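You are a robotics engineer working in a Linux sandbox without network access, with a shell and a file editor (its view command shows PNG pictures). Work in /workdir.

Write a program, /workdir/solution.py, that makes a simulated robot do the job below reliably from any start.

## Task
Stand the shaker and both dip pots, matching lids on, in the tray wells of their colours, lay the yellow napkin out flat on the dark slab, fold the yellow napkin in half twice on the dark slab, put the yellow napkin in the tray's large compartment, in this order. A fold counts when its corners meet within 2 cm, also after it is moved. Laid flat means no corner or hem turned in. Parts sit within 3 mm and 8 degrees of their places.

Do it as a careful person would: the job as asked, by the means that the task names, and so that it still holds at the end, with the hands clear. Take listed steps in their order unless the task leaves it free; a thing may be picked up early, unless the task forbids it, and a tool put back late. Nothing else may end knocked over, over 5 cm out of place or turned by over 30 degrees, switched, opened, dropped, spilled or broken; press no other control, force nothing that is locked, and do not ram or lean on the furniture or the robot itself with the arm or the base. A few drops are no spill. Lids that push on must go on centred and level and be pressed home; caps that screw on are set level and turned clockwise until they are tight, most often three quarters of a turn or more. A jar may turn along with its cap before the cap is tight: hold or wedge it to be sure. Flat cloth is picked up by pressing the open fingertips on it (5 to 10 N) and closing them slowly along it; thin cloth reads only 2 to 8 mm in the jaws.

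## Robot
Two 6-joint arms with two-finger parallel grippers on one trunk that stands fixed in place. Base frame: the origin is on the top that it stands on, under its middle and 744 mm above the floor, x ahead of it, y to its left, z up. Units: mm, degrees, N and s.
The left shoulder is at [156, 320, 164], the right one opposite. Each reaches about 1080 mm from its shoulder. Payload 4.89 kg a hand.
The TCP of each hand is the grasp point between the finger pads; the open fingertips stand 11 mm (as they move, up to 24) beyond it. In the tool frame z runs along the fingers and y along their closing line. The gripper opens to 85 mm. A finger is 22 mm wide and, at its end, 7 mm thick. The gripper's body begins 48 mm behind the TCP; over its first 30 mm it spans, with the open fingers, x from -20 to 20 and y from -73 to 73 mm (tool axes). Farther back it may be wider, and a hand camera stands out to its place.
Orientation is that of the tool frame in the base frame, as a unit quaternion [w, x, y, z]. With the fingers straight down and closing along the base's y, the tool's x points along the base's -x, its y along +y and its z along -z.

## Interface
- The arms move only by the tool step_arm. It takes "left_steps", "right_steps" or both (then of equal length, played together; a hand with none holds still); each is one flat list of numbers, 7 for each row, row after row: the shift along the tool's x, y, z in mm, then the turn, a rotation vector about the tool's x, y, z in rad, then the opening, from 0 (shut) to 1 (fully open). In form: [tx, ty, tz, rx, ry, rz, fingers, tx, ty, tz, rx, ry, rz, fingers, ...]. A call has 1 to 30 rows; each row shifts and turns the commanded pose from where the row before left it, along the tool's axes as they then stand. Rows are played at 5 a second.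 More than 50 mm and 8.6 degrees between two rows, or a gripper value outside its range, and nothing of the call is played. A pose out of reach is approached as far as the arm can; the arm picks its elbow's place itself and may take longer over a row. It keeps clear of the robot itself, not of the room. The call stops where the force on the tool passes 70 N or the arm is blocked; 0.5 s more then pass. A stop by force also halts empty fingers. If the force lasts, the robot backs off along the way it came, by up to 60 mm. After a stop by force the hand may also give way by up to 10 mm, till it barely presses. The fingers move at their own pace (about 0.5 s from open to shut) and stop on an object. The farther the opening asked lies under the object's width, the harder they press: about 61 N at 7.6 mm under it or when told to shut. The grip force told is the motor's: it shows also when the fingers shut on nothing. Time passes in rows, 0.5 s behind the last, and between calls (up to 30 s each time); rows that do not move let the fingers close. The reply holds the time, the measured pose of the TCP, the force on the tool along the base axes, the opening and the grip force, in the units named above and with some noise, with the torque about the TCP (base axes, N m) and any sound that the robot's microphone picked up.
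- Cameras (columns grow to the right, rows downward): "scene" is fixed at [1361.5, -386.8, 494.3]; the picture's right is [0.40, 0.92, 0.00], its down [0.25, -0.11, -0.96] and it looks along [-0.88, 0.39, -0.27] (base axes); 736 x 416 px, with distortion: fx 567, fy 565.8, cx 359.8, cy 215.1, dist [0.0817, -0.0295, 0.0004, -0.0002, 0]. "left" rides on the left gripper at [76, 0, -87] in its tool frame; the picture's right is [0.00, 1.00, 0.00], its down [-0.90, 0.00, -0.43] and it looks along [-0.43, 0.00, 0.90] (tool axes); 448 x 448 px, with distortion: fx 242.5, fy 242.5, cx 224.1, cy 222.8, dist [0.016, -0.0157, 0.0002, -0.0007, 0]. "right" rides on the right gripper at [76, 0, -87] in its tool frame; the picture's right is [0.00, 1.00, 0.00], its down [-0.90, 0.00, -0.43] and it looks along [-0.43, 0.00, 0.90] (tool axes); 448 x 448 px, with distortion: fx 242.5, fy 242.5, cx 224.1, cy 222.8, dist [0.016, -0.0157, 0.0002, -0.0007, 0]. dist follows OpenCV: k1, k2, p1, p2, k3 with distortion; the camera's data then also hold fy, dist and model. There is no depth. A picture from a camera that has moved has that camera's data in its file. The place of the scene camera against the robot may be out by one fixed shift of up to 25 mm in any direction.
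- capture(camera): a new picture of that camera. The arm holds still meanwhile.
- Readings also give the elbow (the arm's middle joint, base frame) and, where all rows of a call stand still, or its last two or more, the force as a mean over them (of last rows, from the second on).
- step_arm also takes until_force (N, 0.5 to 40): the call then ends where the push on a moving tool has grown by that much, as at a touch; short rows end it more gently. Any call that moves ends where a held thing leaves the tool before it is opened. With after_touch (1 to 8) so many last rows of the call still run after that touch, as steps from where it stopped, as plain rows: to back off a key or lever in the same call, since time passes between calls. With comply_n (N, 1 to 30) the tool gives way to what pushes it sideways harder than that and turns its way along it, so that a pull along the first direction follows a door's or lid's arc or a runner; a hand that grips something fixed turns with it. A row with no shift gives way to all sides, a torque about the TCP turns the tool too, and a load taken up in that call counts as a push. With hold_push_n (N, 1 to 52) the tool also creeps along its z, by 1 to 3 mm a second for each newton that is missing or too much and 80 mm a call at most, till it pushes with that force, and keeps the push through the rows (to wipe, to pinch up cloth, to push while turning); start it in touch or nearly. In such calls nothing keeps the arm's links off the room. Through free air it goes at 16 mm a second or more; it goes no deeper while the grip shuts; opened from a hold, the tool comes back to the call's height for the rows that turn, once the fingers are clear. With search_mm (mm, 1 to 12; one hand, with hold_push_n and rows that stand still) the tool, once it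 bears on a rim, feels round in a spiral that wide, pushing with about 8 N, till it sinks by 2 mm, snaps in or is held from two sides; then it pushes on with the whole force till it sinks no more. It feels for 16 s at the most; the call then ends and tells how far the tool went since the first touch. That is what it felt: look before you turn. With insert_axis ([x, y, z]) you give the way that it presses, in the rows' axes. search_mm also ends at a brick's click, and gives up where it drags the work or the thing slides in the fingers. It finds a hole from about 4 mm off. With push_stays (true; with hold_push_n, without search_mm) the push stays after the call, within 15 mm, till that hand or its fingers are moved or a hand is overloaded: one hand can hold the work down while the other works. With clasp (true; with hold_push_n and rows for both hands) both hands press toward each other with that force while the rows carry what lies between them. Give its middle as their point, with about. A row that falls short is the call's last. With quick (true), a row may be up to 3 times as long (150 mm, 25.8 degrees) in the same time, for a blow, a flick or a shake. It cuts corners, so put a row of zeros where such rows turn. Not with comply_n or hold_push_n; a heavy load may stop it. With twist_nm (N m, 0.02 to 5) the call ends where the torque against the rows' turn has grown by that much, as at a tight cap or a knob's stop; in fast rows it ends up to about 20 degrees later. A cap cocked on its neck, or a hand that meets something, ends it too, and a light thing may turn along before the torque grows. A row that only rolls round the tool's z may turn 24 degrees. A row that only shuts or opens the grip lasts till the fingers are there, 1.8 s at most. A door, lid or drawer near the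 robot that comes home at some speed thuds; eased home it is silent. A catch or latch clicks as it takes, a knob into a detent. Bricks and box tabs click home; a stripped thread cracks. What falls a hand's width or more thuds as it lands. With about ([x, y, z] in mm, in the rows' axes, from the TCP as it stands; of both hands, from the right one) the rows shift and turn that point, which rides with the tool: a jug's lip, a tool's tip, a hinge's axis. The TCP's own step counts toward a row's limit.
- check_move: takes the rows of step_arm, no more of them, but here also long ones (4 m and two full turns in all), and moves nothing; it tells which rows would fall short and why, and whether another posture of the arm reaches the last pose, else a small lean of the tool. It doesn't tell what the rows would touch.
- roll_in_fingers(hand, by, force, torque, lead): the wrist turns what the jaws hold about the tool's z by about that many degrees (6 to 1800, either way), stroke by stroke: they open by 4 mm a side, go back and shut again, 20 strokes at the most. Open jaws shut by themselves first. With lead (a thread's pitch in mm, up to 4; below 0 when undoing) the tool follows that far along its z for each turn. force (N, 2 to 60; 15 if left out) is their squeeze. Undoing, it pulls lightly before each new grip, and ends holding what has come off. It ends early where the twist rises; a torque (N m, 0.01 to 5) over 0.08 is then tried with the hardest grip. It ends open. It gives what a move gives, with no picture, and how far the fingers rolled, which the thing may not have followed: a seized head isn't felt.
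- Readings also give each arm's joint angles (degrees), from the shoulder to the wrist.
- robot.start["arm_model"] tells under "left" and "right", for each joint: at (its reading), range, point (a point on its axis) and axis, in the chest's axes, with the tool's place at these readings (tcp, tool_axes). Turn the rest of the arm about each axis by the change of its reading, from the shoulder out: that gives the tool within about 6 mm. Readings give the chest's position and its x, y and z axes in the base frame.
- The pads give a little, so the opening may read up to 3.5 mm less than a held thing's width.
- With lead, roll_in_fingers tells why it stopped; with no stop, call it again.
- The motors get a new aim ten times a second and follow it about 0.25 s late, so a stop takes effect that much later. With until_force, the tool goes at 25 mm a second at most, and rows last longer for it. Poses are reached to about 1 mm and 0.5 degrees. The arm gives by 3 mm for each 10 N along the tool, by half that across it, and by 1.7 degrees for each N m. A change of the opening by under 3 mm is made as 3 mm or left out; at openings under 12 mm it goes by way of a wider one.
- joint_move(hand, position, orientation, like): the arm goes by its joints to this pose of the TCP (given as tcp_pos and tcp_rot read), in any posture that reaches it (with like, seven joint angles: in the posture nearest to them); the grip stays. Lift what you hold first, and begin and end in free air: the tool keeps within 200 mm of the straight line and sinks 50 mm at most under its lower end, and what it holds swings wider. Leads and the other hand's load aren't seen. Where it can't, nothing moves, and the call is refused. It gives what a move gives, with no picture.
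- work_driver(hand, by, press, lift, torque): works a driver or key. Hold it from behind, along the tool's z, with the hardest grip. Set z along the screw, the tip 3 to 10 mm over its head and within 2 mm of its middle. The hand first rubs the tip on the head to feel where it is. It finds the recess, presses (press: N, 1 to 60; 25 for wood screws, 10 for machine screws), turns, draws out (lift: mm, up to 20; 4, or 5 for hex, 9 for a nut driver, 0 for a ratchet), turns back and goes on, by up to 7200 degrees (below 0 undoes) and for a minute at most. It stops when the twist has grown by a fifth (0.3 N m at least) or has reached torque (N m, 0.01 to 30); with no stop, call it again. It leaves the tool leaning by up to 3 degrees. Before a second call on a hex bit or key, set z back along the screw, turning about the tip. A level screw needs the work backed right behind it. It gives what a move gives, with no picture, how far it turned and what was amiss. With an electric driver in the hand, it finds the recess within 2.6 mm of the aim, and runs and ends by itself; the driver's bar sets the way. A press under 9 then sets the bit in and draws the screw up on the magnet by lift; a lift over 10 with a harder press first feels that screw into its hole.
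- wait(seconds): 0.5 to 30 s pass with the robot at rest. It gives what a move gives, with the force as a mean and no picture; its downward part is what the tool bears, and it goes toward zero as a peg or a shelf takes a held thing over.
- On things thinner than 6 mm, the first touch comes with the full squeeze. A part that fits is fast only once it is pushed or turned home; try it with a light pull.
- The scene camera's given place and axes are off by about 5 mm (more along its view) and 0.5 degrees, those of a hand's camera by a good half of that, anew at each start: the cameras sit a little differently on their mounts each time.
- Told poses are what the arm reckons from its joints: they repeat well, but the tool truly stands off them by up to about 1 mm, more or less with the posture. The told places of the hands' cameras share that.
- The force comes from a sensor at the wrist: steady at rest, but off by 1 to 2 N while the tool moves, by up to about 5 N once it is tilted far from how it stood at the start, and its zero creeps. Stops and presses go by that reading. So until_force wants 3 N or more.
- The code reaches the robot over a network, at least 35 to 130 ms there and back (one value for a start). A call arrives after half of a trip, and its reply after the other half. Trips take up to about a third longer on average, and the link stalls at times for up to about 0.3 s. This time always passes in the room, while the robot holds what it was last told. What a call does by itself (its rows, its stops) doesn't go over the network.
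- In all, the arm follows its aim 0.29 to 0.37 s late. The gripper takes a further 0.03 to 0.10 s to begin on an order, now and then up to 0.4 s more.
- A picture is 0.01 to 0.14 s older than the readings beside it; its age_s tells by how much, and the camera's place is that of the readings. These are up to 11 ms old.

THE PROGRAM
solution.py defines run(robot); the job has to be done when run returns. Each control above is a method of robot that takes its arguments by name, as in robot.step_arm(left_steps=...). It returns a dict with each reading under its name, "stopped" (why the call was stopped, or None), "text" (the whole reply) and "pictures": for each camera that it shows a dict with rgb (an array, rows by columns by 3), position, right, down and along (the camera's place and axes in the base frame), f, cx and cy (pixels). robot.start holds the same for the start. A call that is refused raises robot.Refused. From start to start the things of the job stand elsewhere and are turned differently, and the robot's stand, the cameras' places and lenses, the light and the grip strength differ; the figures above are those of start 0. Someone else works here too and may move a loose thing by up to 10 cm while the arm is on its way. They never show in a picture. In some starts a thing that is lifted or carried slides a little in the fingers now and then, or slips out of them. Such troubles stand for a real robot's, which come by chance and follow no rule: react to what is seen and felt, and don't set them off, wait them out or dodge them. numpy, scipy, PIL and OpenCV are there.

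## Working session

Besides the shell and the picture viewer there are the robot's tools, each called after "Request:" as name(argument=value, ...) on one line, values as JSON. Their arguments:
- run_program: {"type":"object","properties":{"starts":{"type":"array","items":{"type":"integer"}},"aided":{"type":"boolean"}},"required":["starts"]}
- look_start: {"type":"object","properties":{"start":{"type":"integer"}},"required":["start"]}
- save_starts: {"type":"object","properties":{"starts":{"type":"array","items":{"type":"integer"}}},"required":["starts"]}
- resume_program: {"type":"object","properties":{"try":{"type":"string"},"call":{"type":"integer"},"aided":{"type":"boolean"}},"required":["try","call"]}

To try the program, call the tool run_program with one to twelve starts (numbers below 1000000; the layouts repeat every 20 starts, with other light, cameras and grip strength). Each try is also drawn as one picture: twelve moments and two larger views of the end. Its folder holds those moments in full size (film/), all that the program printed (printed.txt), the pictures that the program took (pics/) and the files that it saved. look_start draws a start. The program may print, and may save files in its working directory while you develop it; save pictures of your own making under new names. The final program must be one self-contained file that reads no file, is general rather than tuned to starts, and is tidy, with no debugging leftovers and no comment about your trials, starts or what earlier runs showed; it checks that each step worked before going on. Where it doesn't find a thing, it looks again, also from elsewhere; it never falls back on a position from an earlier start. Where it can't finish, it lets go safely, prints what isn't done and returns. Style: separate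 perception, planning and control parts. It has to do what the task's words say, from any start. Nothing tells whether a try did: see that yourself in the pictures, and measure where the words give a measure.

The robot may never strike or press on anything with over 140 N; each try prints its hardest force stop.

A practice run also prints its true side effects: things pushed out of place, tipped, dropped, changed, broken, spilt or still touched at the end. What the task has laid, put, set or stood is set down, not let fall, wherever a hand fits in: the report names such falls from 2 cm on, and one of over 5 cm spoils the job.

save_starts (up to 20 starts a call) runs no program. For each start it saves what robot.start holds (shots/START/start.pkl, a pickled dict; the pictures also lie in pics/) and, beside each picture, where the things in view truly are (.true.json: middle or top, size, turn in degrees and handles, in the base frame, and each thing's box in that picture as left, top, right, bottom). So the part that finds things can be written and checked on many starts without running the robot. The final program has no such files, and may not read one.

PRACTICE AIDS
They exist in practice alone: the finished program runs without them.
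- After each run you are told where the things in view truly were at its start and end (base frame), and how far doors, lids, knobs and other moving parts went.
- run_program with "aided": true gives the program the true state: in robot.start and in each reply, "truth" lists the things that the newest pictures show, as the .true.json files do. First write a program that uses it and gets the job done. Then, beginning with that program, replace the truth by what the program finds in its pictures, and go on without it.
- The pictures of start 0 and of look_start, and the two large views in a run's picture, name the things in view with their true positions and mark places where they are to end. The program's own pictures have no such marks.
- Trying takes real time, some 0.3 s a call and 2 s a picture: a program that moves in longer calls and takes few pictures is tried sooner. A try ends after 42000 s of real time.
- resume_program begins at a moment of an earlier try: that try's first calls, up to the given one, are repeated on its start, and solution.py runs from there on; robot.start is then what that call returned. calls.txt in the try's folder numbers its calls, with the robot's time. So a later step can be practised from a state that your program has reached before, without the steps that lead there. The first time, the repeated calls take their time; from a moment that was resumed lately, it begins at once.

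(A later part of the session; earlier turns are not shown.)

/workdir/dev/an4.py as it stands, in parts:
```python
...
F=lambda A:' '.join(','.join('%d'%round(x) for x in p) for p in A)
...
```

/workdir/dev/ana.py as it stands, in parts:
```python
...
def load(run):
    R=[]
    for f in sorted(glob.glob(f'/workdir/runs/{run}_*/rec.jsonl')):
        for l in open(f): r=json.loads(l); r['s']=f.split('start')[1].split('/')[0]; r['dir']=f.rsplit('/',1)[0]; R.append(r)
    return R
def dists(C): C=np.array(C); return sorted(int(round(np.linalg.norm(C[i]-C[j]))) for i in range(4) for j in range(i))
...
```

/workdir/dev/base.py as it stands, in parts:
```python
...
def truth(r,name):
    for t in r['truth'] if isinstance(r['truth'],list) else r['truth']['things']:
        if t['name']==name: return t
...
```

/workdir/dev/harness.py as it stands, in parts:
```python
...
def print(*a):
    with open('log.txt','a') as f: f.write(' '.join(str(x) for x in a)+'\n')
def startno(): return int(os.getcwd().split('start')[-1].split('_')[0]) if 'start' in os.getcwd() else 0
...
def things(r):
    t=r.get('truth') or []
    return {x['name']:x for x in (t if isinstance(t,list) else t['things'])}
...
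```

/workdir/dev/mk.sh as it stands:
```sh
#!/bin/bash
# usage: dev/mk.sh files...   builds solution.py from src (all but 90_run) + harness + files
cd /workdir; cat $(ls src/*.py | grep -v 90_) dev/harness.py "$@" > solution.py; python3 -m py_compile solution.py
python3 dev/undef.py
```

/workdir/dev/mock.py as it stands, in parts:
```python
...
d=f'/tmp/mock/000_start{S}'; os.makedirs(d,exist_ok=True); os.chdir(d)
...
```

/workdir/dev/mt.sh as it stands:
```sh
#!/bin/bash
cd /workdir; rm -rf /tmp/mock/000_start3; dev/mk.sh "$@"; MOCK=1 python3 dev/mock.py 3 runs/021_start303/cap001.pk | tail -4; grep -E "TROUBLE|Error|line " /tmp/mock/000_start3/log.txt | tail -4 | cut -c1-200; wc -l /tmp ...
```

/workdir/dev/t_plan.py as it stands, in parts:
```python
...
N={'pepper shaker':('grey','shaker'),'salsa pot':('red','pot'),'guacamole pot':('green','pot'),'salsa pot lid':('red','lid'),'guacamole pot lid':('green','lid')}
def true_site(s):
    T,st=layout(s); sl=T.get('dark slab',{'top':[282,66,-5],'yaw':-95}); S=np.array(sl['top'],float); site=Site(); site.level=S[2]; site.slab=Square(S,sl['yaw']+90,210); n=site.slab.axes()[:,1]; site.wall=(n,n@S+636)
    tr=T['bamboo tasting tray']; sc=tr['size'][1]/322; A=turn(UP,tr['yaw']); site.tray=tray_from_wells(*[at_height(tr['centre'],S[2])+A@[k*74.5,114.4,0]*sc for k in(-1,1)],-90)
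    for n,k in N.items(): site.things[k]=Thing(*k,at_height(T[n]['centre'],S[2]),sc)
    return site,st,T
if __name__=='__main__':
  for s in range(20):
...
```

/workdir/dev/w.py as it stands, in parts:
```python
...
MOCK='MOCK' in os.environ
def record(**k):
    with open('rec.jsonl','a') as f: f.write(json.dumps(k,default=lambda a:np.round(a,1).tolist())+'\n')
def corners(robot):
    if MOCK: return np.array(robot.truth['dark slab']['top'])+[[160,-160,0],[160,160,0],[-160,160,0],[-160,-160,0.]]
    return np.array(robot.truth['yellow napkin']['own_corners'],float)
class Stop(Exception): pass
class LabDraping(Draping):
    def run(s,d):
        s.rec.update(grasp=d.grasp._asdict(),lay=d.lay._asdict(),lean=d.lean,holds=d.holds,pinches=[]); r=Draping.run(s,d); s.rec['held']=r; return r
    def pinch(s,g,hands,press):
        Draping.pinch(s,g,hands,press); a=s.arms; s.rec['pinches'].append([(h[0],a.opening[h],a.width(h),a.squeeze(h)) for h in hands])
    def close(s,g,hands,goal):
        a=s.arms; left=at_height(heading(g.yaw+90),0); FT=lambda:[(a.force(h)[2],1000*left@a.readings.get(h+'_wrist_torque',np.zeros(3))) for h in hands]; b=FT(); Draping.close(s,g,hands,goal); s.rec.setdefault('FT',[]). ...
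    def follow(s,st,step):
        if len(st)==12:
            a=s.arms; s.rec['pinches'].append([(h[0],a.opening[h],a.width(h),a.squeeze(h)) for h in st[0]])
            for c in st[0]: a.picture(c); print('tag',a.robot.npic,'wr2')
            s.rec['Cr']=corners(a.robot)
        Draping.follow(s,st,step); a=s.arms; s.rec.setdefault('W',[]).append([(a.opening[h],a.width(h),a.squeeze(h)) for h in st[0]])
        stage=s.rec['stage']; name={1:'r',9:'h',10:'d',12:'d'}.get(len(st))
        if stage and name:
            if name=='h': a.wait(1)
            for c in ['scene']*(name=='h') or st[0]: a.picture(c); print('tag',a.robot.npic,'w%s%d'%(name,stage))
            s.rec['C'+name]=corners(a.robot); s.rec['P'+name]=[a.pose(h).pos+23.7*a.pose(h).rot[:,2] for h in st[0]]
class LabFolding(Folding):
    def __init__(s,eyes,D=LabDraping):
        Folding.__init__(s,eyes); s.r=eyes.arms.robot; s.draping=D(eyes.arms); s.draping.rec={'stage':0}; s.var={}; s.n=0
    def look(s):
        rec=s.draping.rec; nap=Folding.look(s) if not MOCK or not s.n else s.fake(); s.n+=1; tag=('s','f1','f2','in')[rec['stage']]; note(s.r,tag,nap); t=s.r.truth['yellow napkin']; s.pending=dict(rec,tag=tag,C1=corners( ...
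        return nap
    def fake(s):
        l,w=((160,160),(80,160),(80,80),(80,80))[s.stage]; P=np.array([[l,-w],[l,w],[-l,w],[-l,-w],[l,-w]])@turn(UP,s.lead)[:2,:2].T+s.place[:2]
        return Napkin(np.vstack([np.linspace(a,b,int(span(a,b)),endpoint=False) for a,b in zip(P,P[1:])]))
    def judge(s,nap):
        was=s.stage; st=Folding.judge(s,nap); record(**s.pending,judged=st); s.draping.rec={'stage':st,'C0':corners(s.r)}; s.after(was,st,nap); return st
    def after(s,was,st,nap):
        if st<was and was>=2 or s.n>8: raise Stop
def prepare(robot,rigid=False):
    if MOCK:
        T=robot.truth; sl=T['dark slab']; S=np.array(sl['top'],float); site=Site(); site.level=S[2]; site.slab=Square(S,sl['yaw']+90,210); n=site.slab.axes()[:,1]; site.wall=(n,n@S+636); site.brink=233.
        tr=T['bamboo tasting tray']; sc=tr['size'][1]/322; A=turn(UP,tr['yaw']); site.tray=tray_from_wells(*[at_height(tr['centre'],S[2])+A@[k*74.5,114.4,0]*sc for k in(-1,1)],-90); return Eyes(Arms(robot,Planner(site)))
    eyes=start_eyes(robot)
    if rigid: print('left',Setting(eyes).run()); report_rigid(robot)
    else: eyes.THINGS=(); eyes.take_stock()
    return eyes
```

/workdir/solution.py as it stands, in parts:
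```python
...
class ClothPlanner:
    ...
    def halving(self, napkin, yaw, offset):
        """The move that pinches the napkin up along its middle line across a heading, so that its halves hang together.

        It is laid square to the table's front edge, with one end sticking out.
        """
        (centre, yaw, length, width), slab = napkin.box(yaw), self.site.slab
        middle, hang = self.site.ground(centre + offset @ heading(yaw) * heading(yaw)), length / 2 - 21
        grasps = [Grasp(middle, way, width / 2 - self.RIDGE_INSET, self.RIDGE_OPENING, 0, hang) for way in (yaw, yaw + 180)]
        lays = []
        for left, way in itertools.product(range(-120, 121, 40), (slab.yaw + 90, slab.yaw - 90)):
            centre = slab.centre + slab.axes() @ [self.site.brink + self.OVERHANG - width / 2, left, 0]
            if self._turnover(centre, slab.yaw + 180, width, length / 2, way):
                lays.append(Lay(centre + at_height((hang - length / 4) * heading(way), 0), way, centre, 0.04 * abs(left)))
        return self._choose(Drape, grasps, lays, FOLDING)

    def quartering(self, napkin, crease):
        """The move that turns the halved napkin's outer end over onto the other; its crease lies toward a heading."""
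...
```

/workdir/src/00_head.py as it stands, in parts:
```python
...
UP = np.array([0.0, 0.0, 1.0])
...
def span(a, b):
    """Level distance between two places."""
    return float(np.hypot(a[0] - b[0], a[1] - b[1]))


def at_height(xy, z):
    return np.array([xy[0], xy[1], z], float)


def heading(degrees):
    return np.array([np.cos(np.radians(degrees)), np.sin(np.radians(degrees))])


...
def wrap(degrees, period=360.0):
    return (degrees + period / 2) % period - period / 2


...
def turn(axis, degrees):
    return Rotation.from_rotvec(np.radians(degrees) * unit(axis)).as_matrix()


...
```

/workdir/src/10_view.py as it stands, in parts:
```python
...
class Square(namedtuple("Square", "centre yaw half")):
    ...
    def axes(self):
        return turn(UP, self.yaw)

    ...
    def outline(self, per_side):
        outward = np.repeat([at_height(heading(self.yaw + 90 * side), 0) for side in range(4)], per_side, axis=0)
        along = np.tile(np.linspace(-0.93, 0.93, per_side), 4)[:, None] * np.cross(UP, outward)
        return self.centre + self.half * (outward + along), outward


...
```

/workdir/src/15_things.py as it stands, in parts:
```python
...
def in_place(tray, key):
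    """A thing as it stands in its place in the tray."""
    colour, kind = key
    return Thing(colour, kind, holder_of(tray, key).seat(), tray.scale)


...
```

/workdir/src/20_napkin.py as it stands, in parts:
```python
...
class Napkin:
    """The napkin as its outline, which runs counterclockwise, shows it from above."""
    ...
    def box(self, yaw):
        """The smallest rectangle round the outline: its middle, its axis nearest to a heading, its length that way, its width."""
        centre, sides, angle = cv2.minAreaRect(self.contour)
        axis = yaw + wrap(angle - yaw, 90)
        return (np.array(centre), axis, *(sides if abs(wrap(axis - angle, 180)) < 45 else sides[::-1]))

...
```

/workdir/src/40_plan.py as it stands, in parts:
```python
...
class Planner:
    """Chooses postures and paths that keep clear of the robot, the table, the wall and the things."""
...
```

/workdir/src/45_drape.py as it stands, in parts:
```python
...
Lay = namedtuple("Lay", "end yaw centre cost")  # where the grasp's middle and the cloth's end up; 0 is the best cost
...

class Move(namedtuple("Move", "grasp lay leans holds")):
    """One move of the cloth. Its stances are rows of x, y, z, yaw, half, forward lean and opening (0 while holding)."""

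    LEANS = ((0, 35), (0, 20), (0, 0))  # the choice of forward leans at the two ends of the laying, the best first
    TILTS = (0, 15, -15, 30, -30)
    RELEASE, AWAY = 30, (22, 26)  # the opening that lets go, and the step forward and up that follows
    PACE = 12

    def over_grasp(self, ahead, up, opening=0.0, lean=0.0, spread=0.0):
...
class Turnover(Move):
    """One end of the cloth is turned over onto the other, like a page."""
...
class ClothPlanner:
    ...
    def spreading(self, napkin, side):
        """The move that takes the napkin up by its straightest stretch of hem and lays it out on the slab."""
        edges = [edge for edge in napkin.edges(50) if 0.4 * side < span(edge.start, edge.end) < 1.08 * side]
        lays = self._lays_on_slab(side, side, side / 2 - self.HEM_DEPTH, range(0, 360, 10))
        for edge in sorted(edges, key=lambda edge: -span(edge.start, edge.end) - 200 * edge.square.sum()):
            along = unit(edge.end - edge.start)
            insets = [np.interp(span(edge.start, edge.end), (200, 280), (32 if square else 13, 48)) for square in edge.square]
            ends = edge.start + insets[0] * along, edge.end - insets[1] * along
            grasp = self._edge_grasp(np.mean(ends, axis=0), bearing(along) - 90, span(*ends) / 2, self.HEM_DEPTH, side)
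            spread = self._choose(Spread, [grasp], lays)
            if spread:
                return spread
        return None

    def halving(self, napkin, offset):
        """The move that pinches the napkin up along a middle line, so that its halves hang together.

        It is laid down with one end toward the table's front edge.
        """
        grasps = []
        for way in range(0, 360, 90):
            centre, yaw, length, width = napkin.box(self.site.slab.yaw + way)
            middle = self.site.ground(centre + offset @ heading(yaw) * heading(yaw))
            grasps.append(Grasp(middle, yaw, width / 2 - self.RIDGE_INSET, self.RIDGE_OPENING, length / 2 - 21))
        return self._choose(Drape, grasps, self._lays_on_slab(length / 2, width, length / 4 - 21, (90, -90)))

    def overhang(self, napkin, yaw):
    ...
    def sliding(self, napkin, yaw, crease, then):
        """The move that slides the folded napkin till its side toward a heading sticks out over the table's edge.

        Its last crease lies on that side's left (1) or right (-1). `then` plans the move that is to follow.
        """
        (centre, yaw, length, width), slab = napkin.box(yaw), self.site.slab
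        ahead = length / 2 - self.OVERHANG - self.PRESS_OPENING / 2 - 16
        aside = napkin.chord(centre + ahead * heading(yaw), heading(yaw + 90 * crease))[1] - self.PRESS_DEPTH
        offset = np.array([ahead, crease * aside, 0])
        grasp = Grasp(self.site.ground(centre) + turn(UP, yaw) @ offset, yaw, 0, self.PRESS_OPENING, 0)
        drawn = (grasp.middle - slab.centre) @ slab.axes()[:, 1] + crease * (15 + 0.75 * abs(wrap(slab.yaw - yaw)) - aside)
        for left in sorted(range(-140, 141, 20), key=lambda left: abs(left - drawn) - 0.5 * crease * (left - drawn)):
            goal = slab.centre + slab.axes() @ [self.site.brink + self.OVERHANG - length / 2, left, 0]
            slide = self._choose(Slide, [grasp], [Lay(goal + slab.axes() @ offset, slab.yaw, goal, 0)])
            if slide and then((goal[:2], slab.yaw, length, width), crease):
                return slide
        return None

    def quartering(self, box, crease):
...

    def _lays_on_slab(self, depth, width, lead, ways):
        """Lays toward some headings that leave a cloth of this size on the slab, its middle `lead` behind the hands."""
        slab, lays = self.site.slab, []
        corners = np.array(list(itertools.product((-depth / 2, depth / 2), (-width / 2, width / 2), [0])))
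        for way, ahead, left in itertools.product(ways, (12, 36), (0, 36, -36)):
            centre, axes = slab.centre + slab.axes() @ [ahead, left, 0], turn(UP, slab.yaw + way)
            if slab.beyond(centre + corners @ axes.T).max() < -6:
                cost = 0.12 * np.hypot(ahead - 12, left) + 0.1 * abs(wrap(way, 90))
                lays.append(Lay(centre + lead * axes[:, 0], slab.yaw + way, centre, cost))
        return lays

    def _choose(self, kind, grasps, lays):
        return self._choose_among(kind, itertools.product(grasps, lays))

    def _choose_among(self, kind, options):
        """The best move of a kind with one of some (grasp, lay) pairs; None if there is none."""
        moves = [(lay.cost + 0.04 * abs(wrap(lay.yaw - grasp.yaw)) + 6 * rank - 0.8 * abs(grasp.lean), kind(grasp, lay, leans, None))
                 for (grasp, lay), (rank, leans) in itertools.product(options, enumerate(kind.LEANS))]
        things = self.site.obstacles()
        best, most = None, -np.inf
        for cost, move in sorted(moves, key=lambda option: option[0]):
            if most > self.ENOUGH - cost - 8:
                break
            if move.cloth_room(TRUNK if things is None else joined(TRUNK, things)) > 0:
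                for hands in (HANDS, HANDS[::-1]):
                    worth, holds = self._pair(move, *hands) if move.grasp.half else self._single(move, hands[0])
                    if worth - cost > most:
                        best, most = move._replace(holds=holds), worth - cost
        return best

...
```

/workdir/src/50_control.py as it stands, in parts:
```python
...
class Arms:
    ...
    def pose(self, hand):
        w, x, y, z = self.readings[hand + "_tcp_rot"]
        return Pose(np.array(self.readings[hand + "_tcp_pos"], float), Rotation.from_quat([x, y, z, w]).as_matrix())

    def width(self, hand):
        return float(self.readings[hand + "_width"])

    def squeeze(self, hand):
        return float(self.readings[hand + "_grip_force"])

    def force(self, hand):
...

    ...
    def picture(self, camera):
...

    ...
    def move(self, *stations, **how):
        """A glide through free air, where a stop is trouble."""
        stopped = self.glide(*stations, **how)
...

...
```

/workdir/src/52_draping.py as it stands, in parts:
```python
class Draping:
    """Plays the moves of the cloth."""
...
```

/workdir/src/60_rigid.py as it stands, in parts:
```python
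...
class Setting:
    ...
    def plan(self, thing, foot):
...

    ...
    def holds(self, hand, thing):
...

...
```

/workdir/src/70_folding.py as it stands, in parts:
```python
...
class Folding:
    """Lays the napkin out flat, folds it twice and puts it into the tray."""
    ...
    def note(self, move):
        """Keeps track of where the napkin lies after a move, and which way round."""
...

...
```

```bash
cd /workdir && cat > /tmp/p.py <<'E'
import sys; sys.path.insert(0,'dev'); from ed import *
f='src/45_drape.py'
sub(f,'class Move(namedtuple("Move", "grasp lay leans holds")):','class Move(namedtuple("Move", "grasp lay leans holds worth", defaults=(None, -np.inf))):')
sub(f,'''        return self._choose(Drape, grasps, self._lays_on_slab(length / 2, width, length / 4 - 21, (90, -90)))
''','''        lays = self._lays_on_slab(length / 2, width, length / 4 - 21, (90, -90), range(-108, 109, 36))
        return self._choose(Drape, grasps, [lay._replace(cost=0.08 * abs(lay.centre[1] + 30 * heading(lay.yaw)[1])) for lay in lays])
''')
sub(f,'''        for left in sorted(range(-140, 141, 20), key=lambda left: abs(left - drawn) - 0.5 * crease * (left - drawn)):
            goal = slab.centre + slab.axes() @ [self.site.brink + self.OVERHANG - length / 2, left, 0]
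            slide = self._choose(Slide, [grasp], [Lay(goal + slab.axes() @ offset, slab.yaw, goal, 0)])
            if slide and then((goal[:2], slab.yaw, length, width), crease):
                return slide
        return None
''','''        lays = []
        for farther in (0, 25, 50, 75, 100, 140, -25, -50, -90):
            goal = slab.centre + slab.axes() @ [self.site.brink + self.OVERHANG - length / 2, drawn + crease * farther, 0]
            following = abs(drawn + crease * farther) + width / 2 < slab.half and then((goal[:2], slab.yaw, length, width), crease)
            if following:
                lays.append(Lay(goal + slab.axes() @ offset, slab.yaw, goal, max(0.1 * farther, -0.5 * farther) - following.worth))
        return self._choose(Slide, [grasp], lays)
''')
sub(f,'def _lays_on_slab(self, depth, width, lead, ways):','def _lays_on_slab(self, depth, width, lead, ways, lefts):')
sub(f,'itertools.product(ways, (12, 36), (0, 36, -36))','itertools.product(ways, (12, 36), lefts)')
sub(f,'range(0, 360, 10))\n','range(0, 360, 10), (0, 36, -36))\n')
sub(f,'kind(grasp, lay, leans, None))','kind(grasp, lay, leans))')
sub(f,'best, most = move._replace(holds=holds), worth - cost','best, most = move._replace(holds=holds, worth=worth - cost), worth - cost')
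E
python3 /tmp/p.py; cat > dev/t_drape.py <<'E'
from t_plan import *
def fin(site):
    site.brink=233.
    for k in N.values(): site.things[k]=in_place(site.tray,k)
def f(d):
    if not d: return '-'
    return '%d%s%s'%(round(wrap(d.lay.yaw-site.slab.yaw)),'~'*(abs(d.grasp.lean)==30),''.join('' if not h.tilt and len(d.holds)>1 else k[0]+str(abs(h.tilt)//15) for k,h in d.holds.items()))+('' if d.leans==d.LEANS[0] else '^%d'%d.LEANS.index(d.leans))
H=lambda y:at_height(heading(y),0)
def rect(c,yaw,d,w):
    C=[c[:2]+turn(UP,yaw)[:2,:2]@[a*d/2,b*w/2] for a,b in((1,-1),(1,1),(-1,1),(-1,-1),(1,-1))]
    return Napkin(np.vstack([np.linspace(p,q,int(span(p,q)),endpoint=False) for p,q in zip(C,C[1:])]))
class E: pass
if __name__=='__main__':
  for s in eval(sys.argv[1]):
    site,st,T=true_site(s); fin(site); e=E(); e.arms=None; e.site=site; e.planner=Planner(site); F=Folding(e); sl=site.slab; t0=time.time(); o=[]
    nap=rect(sl.centre+12*sl.axes()[:,0],sl.yaw,320,320); F.stage=1
    for i in range(6):
        m=F.plan(nap); o+=[type(m).__name__[:2]+(f(m).replace('-180','') if not isinstance(m,Slide) else '')+('' if not m or isinstance(m,(Stow,Turnover)) else '@%d'%round((m.lay.centre-sl.centre)@sl.axes()[:,1]))]
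        if not m or isinstance(m,Stow): break
        F.note(m); F.stage+=not isinstance(m,Slide); nap=rect(m.lay.centre,sl.yaw,320 if F.stage==2 else 165,165)
    print(s,*o,'%.0fs'%(time.time()-t0))
E
cd dev; (python3 t_drape.py 'range(10)' > /tmp/a & python3 t_drape.py 'range(10,20)' > /tmp/b; wait); cat /tmp/a /tmp/b
```

```text
0 Dr-90l2@36 Sl@46 Tur1l1^3 Sl@50 St153l1 5s
1 Dr-90l1@-72 Sl@-87 Tur1l1 Sl@-83 St-78l0 4s
2 Dr90@-108 Sl@-93 Tu180r1l1^1 Sl@-98 St-79l1^1 5s
3 Dr90r1@-72 Sl@-57 Tu180r1l1 Sl@-61 St-7r1 5s
4 Dr-90r1@-36 Sl@-76 Tur1l1 Sl@-72 St-22l0 4s
5 Dr-90l1@72 Sl@57 Tur1l1^2 Sl@61 St-5l1 4s
6 Dr90l1@-108 Sl@-93 Tur1l1^1 Sl@-98 St-84l0 4s
7 Dr90l1@36 Sl@51 Tur1l1 Sl@46 St-5l1^2 9s
8 Dr-90l1@-72 Sl@-87 Tur1l1 Sl@-83 St-14l0 4s
9 Dr-90r1@0 Sl@-40 Tur1l1 Sl@-36 St-96l1 5s
10 Dr-90l1r2@36 Sl@-29 Tur1l1 Sl@-25 St-101l2 6s
11 Dr-90l1@-36 Sl@-76 Tur1l1 Sl@-72 St-1l0 4s
12 Dr-90r1@-108 Sl@-123 Tur1l1 Sl@-119 St-56l1^1 4s
13 Dr-90r1@0 Sl@-15 Tu180r1l1 Sl@-10 St-98l1 6s
14 Dr-90l1r1@0 Sl@-40 Tur1l1 Sl@-36 St61l1^1 4s
15 Dr-90l1@36 Sl@21 Tu180r1l1 Sl@25 St-72l0^2 10s
16 Dr90r1@108 Sl@33 Tu180r1l1^3 Sl@28 St-86r0 5s
17 Dr-90r1@-72 Sl@-112 Tu180r1l1 Sl@-108 St20l0^2 5s
18 Dr90r1@-36 Sl@-21 Tur1l1 Sl@-26 St-83l0 6s
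19 Dr-90r1@36 Sl@-4 Tur1l1 Sl@0 St103l0^1 6s
```

```bash
cd /workdir && cat dev/harness.py && cat dev/an3.py dev/an5.py dev/naps2.py dev/hg.py dev/wr.py
```

```text
# ---------------- dev harness ----------------
import os, pickle, time, traceback, builtins
def print(*a):
    with open('log.txt','a') as f: f.write(' '.join(str(x) for x in a)+'\n')
def startno(): return int(os.getcwd().split('start')[-1].split('_')[0]) if 'start' in os.getcwd() else 0
def runno(): return int(os.path.basename(os.getcwd()).split('_')[0])
def things(r):
    t=r.get('truth') or []
    return {x['name']:x for x in (t if isinstance(t,list) else t['things'])}
class Proxy:
    def __init__(s,r):
        s._r=r; s.start=r.start; s.Refused=r.Refused; s.n=0; s.truth=things(r.start); s.npic=0; s.last=r.start
    def __getattr__(s,name):
        f=getattr(s._r,name)
        def call(**kw):
            r=f(**kw); s.n+=1
            if name=='check_move':
                if 'every row' not in r['text']: print('   check',r['text'][:200])
                return r
            s.truth.update(things(r)); s.fresh=things(r)
            if name=='capture':
                s.npic+=1
                pickle.dump({'pic':r['pictures'][kw['camera']],'truth':things(r),'cam':kw['camera'],'read':{k:v for k,v in s.last.items() if k not in('pictures','truth','text')}},open('cap%03d.pk'%s.npic,'wb'))
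                print('  #%d cap%03d %s'%(s.n,s.npic,kw['camera']))
            else:
                s.last=r
                hs=[h for h in HANDS if h+'_steps' in kw] or HANDS
                print('  #%d t%.1f'%(s.n,r['time']),name[:4],*['%s %s F%s w%.1f g%.0f'%(h[0].upper(),r[h+'_tcp_pos'],r[h+'_ft_force'],r[h+'_width'],r[h+'_grip_force']) for h in hs],(r['stopped'] or '')[:110], r.get('sound') or '')
            return r
        return call
def save(n,im): cv2.imwrite(n+'.png',im[...,::-1])
def run(robot):
    t0=time.time()
    try: main(Proxy(robot))
    except Exception:
        print(traceback.format_exc()); builtins.print('EXC',traceback.format_exc()[-300:])
    print('real',round(time.time()-t0))
def report_rigid(robot):
    T=robot.truth
    if 'bamboo tasting tray' not in T: return
    tr=T['bamboo tasting tray']; sc=tr['size'][1]/322; A=turn(UP,tr['yaw']); z=tr['foot_top_z'][0]
    print('RIGID',*['%.1f/z%d/t%d'%(span(T[n]['centre'],T[n[:-4]]['centre'] if 'lid' in n else tr['centre']+A@[k*74.5,114.4,0]*sc),T[n]['foot_top_z'][0]-z,T[n]['tilt']) for n,k in(('pepper shaker',0),('salsa pot',-1),('guacamole pot',1),('salsa pot lid',-1),('guacamole pot lid',1)) if n in T])
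def start_eyes(robot):
    eyes=Eyes(Arms(robot,Planner(Site()))); eyes.find_bearings(); pickle.dump((tuple(eyes.site.slab),eyes.mounts,eyes.whites),open('eyes.pk','wb')); return eyes
def nap_truth(robot):
    t=robot.truth['yellow napkin']; C=np.array(t['own_corners']); D=sorted(int(np.linalg.norm(C[i]-C[j])) for i in range(4) for j in range(i))
    return t,C,D
def note(robot,tag,nap):
    t,C,D=nap_truth(robot); Q=nap.corners(); print('tag',robot.npic,tag)
    print('>',tag,'open',t['lies_open'],'top',round(t['top_z']-C[:,2].min()),'D',[d for d in D if d<100] or D[:4],'vis',[int(span(a,b)) for a,b in zip(Q,np.roll(Q,1,0))],[int(-nap.depth(q)) for q in Q],round(nap.area**.5))
    return t,C,D
from ana import *
import itertools
V=len(sys.argv)>2
for s,G in itertools.groupby(load(sys.argv[1]),lambda r:r['s']):
    G=list(G)
    def one(r):
        D=dists(r['C1']); P=r.get('pinches',[])
        grip='' if len(P)==1 and not(V and r['tag'] in sys.argv[2]) else '('+';'.join(','.join('%g>%g/%d'%tuple(x[1:]) for x in p) for p in P)+')'
        lost='~' if r.get('held') and min(x[1] for x in r['W'][-1])<1 else ''
        return r['tag']+'!'*(not r.get('held'))+lost+grip+' '+str({'s':'%d%%'%(100*r['open'])+('/%d'%D[0] if r['open']>.85 else ''),'f1':D[:2]}.get(r['tag'],D)).replace(' ','')+'=%d'%r['judged']
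    print(s,*G[0]['var'].values(),':',' | '.join(map(one,G[1:])),'t%d'%G[-1]['t'])
"""fold 2: corners (ahead, left) from the grasp; fixed corners' shift; flap minus fixed corner, held and released"""
from an4 import *
for r in load(sys.argv[1]):
    if r['tag']=='f2' and 'Cd' in r:
        g=r['grasp']; A=ax(g['yaw']); B,R,D,L=[(np.array(r[k])-g['middle'])@A for k in('C0','Cr','Cd','C1')]; o=np.argsort(B[:,0]); m,f=o[:2],o[2:]
        print(r['s'],r['lean'],[h[2] for h in r['holds'].values()],'T%d'%((r['lay']['yaw']-g['yaw']+180)%360-180),'h%d'%g['half'],'B',F(B[m]),'R',F(R[m]),'| fix',F([(D-B)[f].mean(0)[:2],(L-D)[f].mean(0)[:2]]),'| held',F(D[m]-D[f].mean(0)),'| laid',F(L[m]-L[f].mean(0)),'W',[w[1] for w in r['W'][-1]])
"""python3 dev/naps2.py RUN scale tagregex a:b [startregex]"""
import itertools
from naps import *
a=sys.argv+[None]; sc=float(a[2]); ims=[]; lo,hi=map(int,a[4].split(':'))
for d in sorted(glob.glob('runs/%s_*'%a[1])):
    if a[5] and not re.search(a[5],d.split('start')[1]): continue
    ims+=[label(shot(s,c,v,sc),d.split('start')[1][-3:]+' '+c['tag']+' %d'%(100*c['truth']['yellow napkin']['lies_open'])) for s,c,v in itertools.islice(tagged(d,a[3]),lo,hi)]
mont(ims,int(1700//ims[0].shape[1]))
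"""python3 dev/hg.py RUN tagre [startre]: scene crops of the hanging cloth and whole wrist pictures"""
from naps import *
a=sys.argv+[None]*2; ims=[]
for d in sorted(glob.glob('runs/%s_*'%a[1])):
    if a[3] and not re.search(a[3],d.split('start')[1]): continue
    for n,tag in re.findall(r'^tag (\d+) (\S+)',open(d+'/log.txt').read(),re.M):
        if not re.search(a[2],tag): continue
        c=pickle.load(open(d+'/cap%03d.pk'%int(n),'rb')); im=np.asarray(c['pic']['rgb'])
        if c['cam']=='scene': u,v=Camera(c['pic']).pixels(np.array(c['truth']['yellow napkin']['centre'])); im=cv2.getRectSubPix(im,(150,150),(u,v))
        ims.append(label(cv2.resize(im,(280,280),interpolation=cv2.INTER_CUBIC),d.split('start')[1][-3:]+' '+tag+' '+c['cam'][0]))
mont(ims,6)
"""python3 dev/wr.py RUN tagre [startre] [zoom]: crops round the fingertips"""
from naps import *
a=sys.argv+[None]*2; ims=[]; z=float(a[4] or 1.4)
for d in sorted(glob.glob('runs/%s_*'%a[1])):
    if a[3] and not re.search(a[3],d.split('start')[1]): continue
    for s,c,v in tagged(d,a[2]):
        im=np.asarray(c['pic']['rgb'])[195:335,149:299]; ims.append(label(cv2.resize(im,None,fx=z,fy=z,interpolation=cv2.INTER_CUBIC),d.split('start')[1][-3:]+' '+c['tag']+' '+c['cam'][0]))
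mont(ims,int(1700//ims[0].shape[1]))
```

```bash
cd /workdir && cp dev/w.py dev/old/w8.py && cat > /tmp/p.py <<'E'
import re
s=open('dev/w.py').read()
a=s.index('class LabDraping'); b=s.index('def prepare')
s=s[:a]+'''class LabDraping(Draping):
    def run(s,d):
        s.move=d; s.rec.update(kind=type(d).__name__,grasp=d.grasp._asdict(),lay=d.lay._asdict(),leans=d.leans,holds=d.holds,pinches=[],W=[]); r=Draping.run(s,d); s.rec['held']=r; return r
    def state(s): a=s.arms; return [(h[0],a.opening[h],a.width(h),a.squeeze(h)) for h in s.move.holds]
    def snap(s,name):
        a=s.arms
        for c in s.move.holds: a.picture(c); print('tag',a.robot.npic,'w%s%s'%(name,TAG(s.rec)))
        s.rec['C'+name]=corners(a.robot); s.rec['P'+name]=[a.pose(h).pos+23.7*a.pose(h).rot[:,2] for h in s.move.holds]; s.rec['F'+name]=[a.force(h) for h in s.move.holds]
    def pinch(s,g,hands,press): Draping.pinch(s,g,hands,press); s.rec['pinches'].append(s.state())
    def scoop(s,m): r=Draping.scoop(s,m); s.rec['pinches'].append(s.state()); s.snap('r'); return r
    def follow(s,st,step): Draping.follow(s,st,step); s.rec['W'].append(s.state())
    def carry(s,m):
        r=Draping.carry(s,m)
        if r and s.rec['stage']>1: s.snap('d')
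        return r
    def slide(s,m): r=Draping.slide(s,m); s.snap('d'); return r
def TAG(rec): return ('a','b')[rec['stage']-2] if rec.get('kind')=='Slide' else ('s','f1','f2','in')[rec['stage']]
class LabFolding(Folding):
    LOOKS=11
    def __init__(s,eyes,D=LabDraping):
        Folding.__init__(s,eyes); s.r=eyes.arms.robot; s.draping=D(eyes.arms); s.draping.rec={'stage':0}; s.var={}; s.n=0
    def look(s):
        rec=s.draping.rec; tag=TAG(rec); nap=Folding.look(s) if not MOCK or not s.n else s.fake(tag); s.n+=1; note(s.r,tag,nap); t=s.r.truth['yellow napkin']; s.pending=dict(rec,tag=tag,C1=corners(s.r),Q=nap.corners(),box=nap.box(s.lead),area=nap.area,open=t['lies_open'],top=t['top_z']-s.site.level,pic=s.r.npic,t=s.r.last['time'],var=s.var,lead=s.lead,side=s.side,slab=s.site.slab,brink=s.site.brink,comp=s.site.tray.compartment,crease=s.crease,outline=nap.outline[::2])
        return nap
    def fake(s,tag):
        l,w={'s':(160,160),'f1':(160,80),'a':(160,80)}.get(tag,(80,80)); P=np.array([[l,-w],[l,w],[-l,w],[-l,-w],[l,-w]])@turn(UP,s.site.slab.yaw)[:2,:2].T+s.place[:2]
        return Napkin(np.vstack([np.linspace(a,b,int(span(a,b)),endpoint=False) for a,b in zip(P,P[1:])]))
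    def judge(s,nap):
        was=s.stage; st=Folding.judge(s,nap); record(**s.pending,judged=st); s.draping.rec={'stage':st,'C0':corners(s.r)}; s.after(was,st,nap); return st
    def after(s,was,st,nap):
        if st<was and was>=2 or s.n>s.LOOKS: raise Stop
'''+s[b:]
open('dev/w.py','w').write(s)
E
python3 /tmp/p.py; cat > dev/e39.py <<'E'
def main(robot):
    k=startno()//20%12; eyes=prepare(robot); F=LabFolding(eyes); v=F.var=dict(sl=k%4,ins=(30,55,81)[k%3],rank=(0,0,3)[k//4])
    P,D=F.planner,F.draping; P.CORNER_INSET=v['ins']; Turnover.LEANS=Turnover.LEANS[v['rank']:]
    D.SLIDE_PRESS,D.SLIDE_RISE,D.SLIDE_HOW=((3,0,{}),(6,0,{}),(3,0,{'hold_push_n':4}),(3,1,{}))[v['sl']]
    try: print('left',F.run())
    except Stop: pass
E
cat > dev/an3.py <<'E'
from ana import *
import itertools
V=len(sys.argv)>2
for s,G in itertools.groupby(load(sys.argv[1]),lambda r:r['s']):
    G=list(G)
    def one(r):
        D=dists(r['C1']); P=r.get('pinches',[])
        grip='' if len(P)<=1 and not(V and r['tag'] in sys.argv[2]) else '('+';'.join(','.join('%g>%g/%d'%tuple(x[1:]) for x in p) for p in P)+')'
        lost='~' if r.get('held') and r['W'] and min(x[2] for x in r['W'][-1])<1 else ''
        return r['tag']+'!'*(not r.get('held'))+lost+grip+' '+str({'s':'%d%%'%(100*r['open'])+('/%d'%D[0] if r['open']>.85 else ''),'f1':D[:2],'a':D[:2]}.get(r['tag'],D[-1])).replace(' ','')+'=%d'%r['judged']
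    print(s,*G[0]['var'].values(),':',' | '.join(map(one,G[1:])),'t%d'%G[-1]['t'])
E
dev/mt.sh dev/w.py dev/e39.py; cat dev/ana.py dev/an4.py | head -40
```

```text
mock done 3 235
7 /tmp/mock/000_start3/rec.jsonl
import json,glob,sys,numpy as np
def load(run):
    R=[]
    for f in sorted(glob.glob(f'/workdir/runs/{run}_*/rec.jsonl')):
        for l in open(f): r=json.loads(l); r['s']=f.split('start')[1].split('/')[0]; r['dir']=f.rsplit('/',1)[0]; R.append(r)
    return R
def dists(C): C=np.array(C); return sorted(int(round(np.linalg.norm(C[i]-C[j]))) for i in range(4) for j in range(i))
if __name__=='__main__':
    R=load(sys.argv[1]); s=None
    for r in R:
        if r['s']!=s: s=r['s']; print('\n'+s,end=': ')
        print(r['tag']+('F' if r.get('full') else '')+('' if 'end' in r else '!')+('~' if min(r.get('W2',[1]))<.5 else '')+':%d'%(100*r['open'])+'*'*r['flat'],end=' ')
"""corners relative to the grasp before (fwd,left), hanging (fwd,left,down), laid (back,left)"""
from ana import *
def ax(y): y=np.radians(y); return np.array([[np.cos(y),-np.sin(y),0],[np.sin(y),np.cos(y),0],[0,0,1]])
F=lambda A:' '.join(','.join('%d'%round(x) for x in p) for p in A)
def rel(r):
    g,l=r['grasp'],r['lay']; B=(np.array(r['C0'])-g['middle'])@ax(g['yaw']); H=(np.array(r['Ch'])-np.mean(r['Ph'],0))@ax(l['yaw']); L=(np.array(r['C1'])-l['end'])@ax(l['yaw']); return B,H,L
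if __name__=='__main__':
  for r in load(sys.argv[1]):
    if r['tag']==sys.argv[2] and 'Ch' in r and (len(sys.argv)<4 or r['s'] in sys.argv[3]):
        B,H,L=rel(r); print(r['s'],'T%d'%((r['lay']['yaw']-r['grasp']['yaw']+180)%360-180),'B',F(B[:,:2]),'| H',F(H*[1,1,-1]),'| L',F(L[:,:2]*[-1,1]))
```

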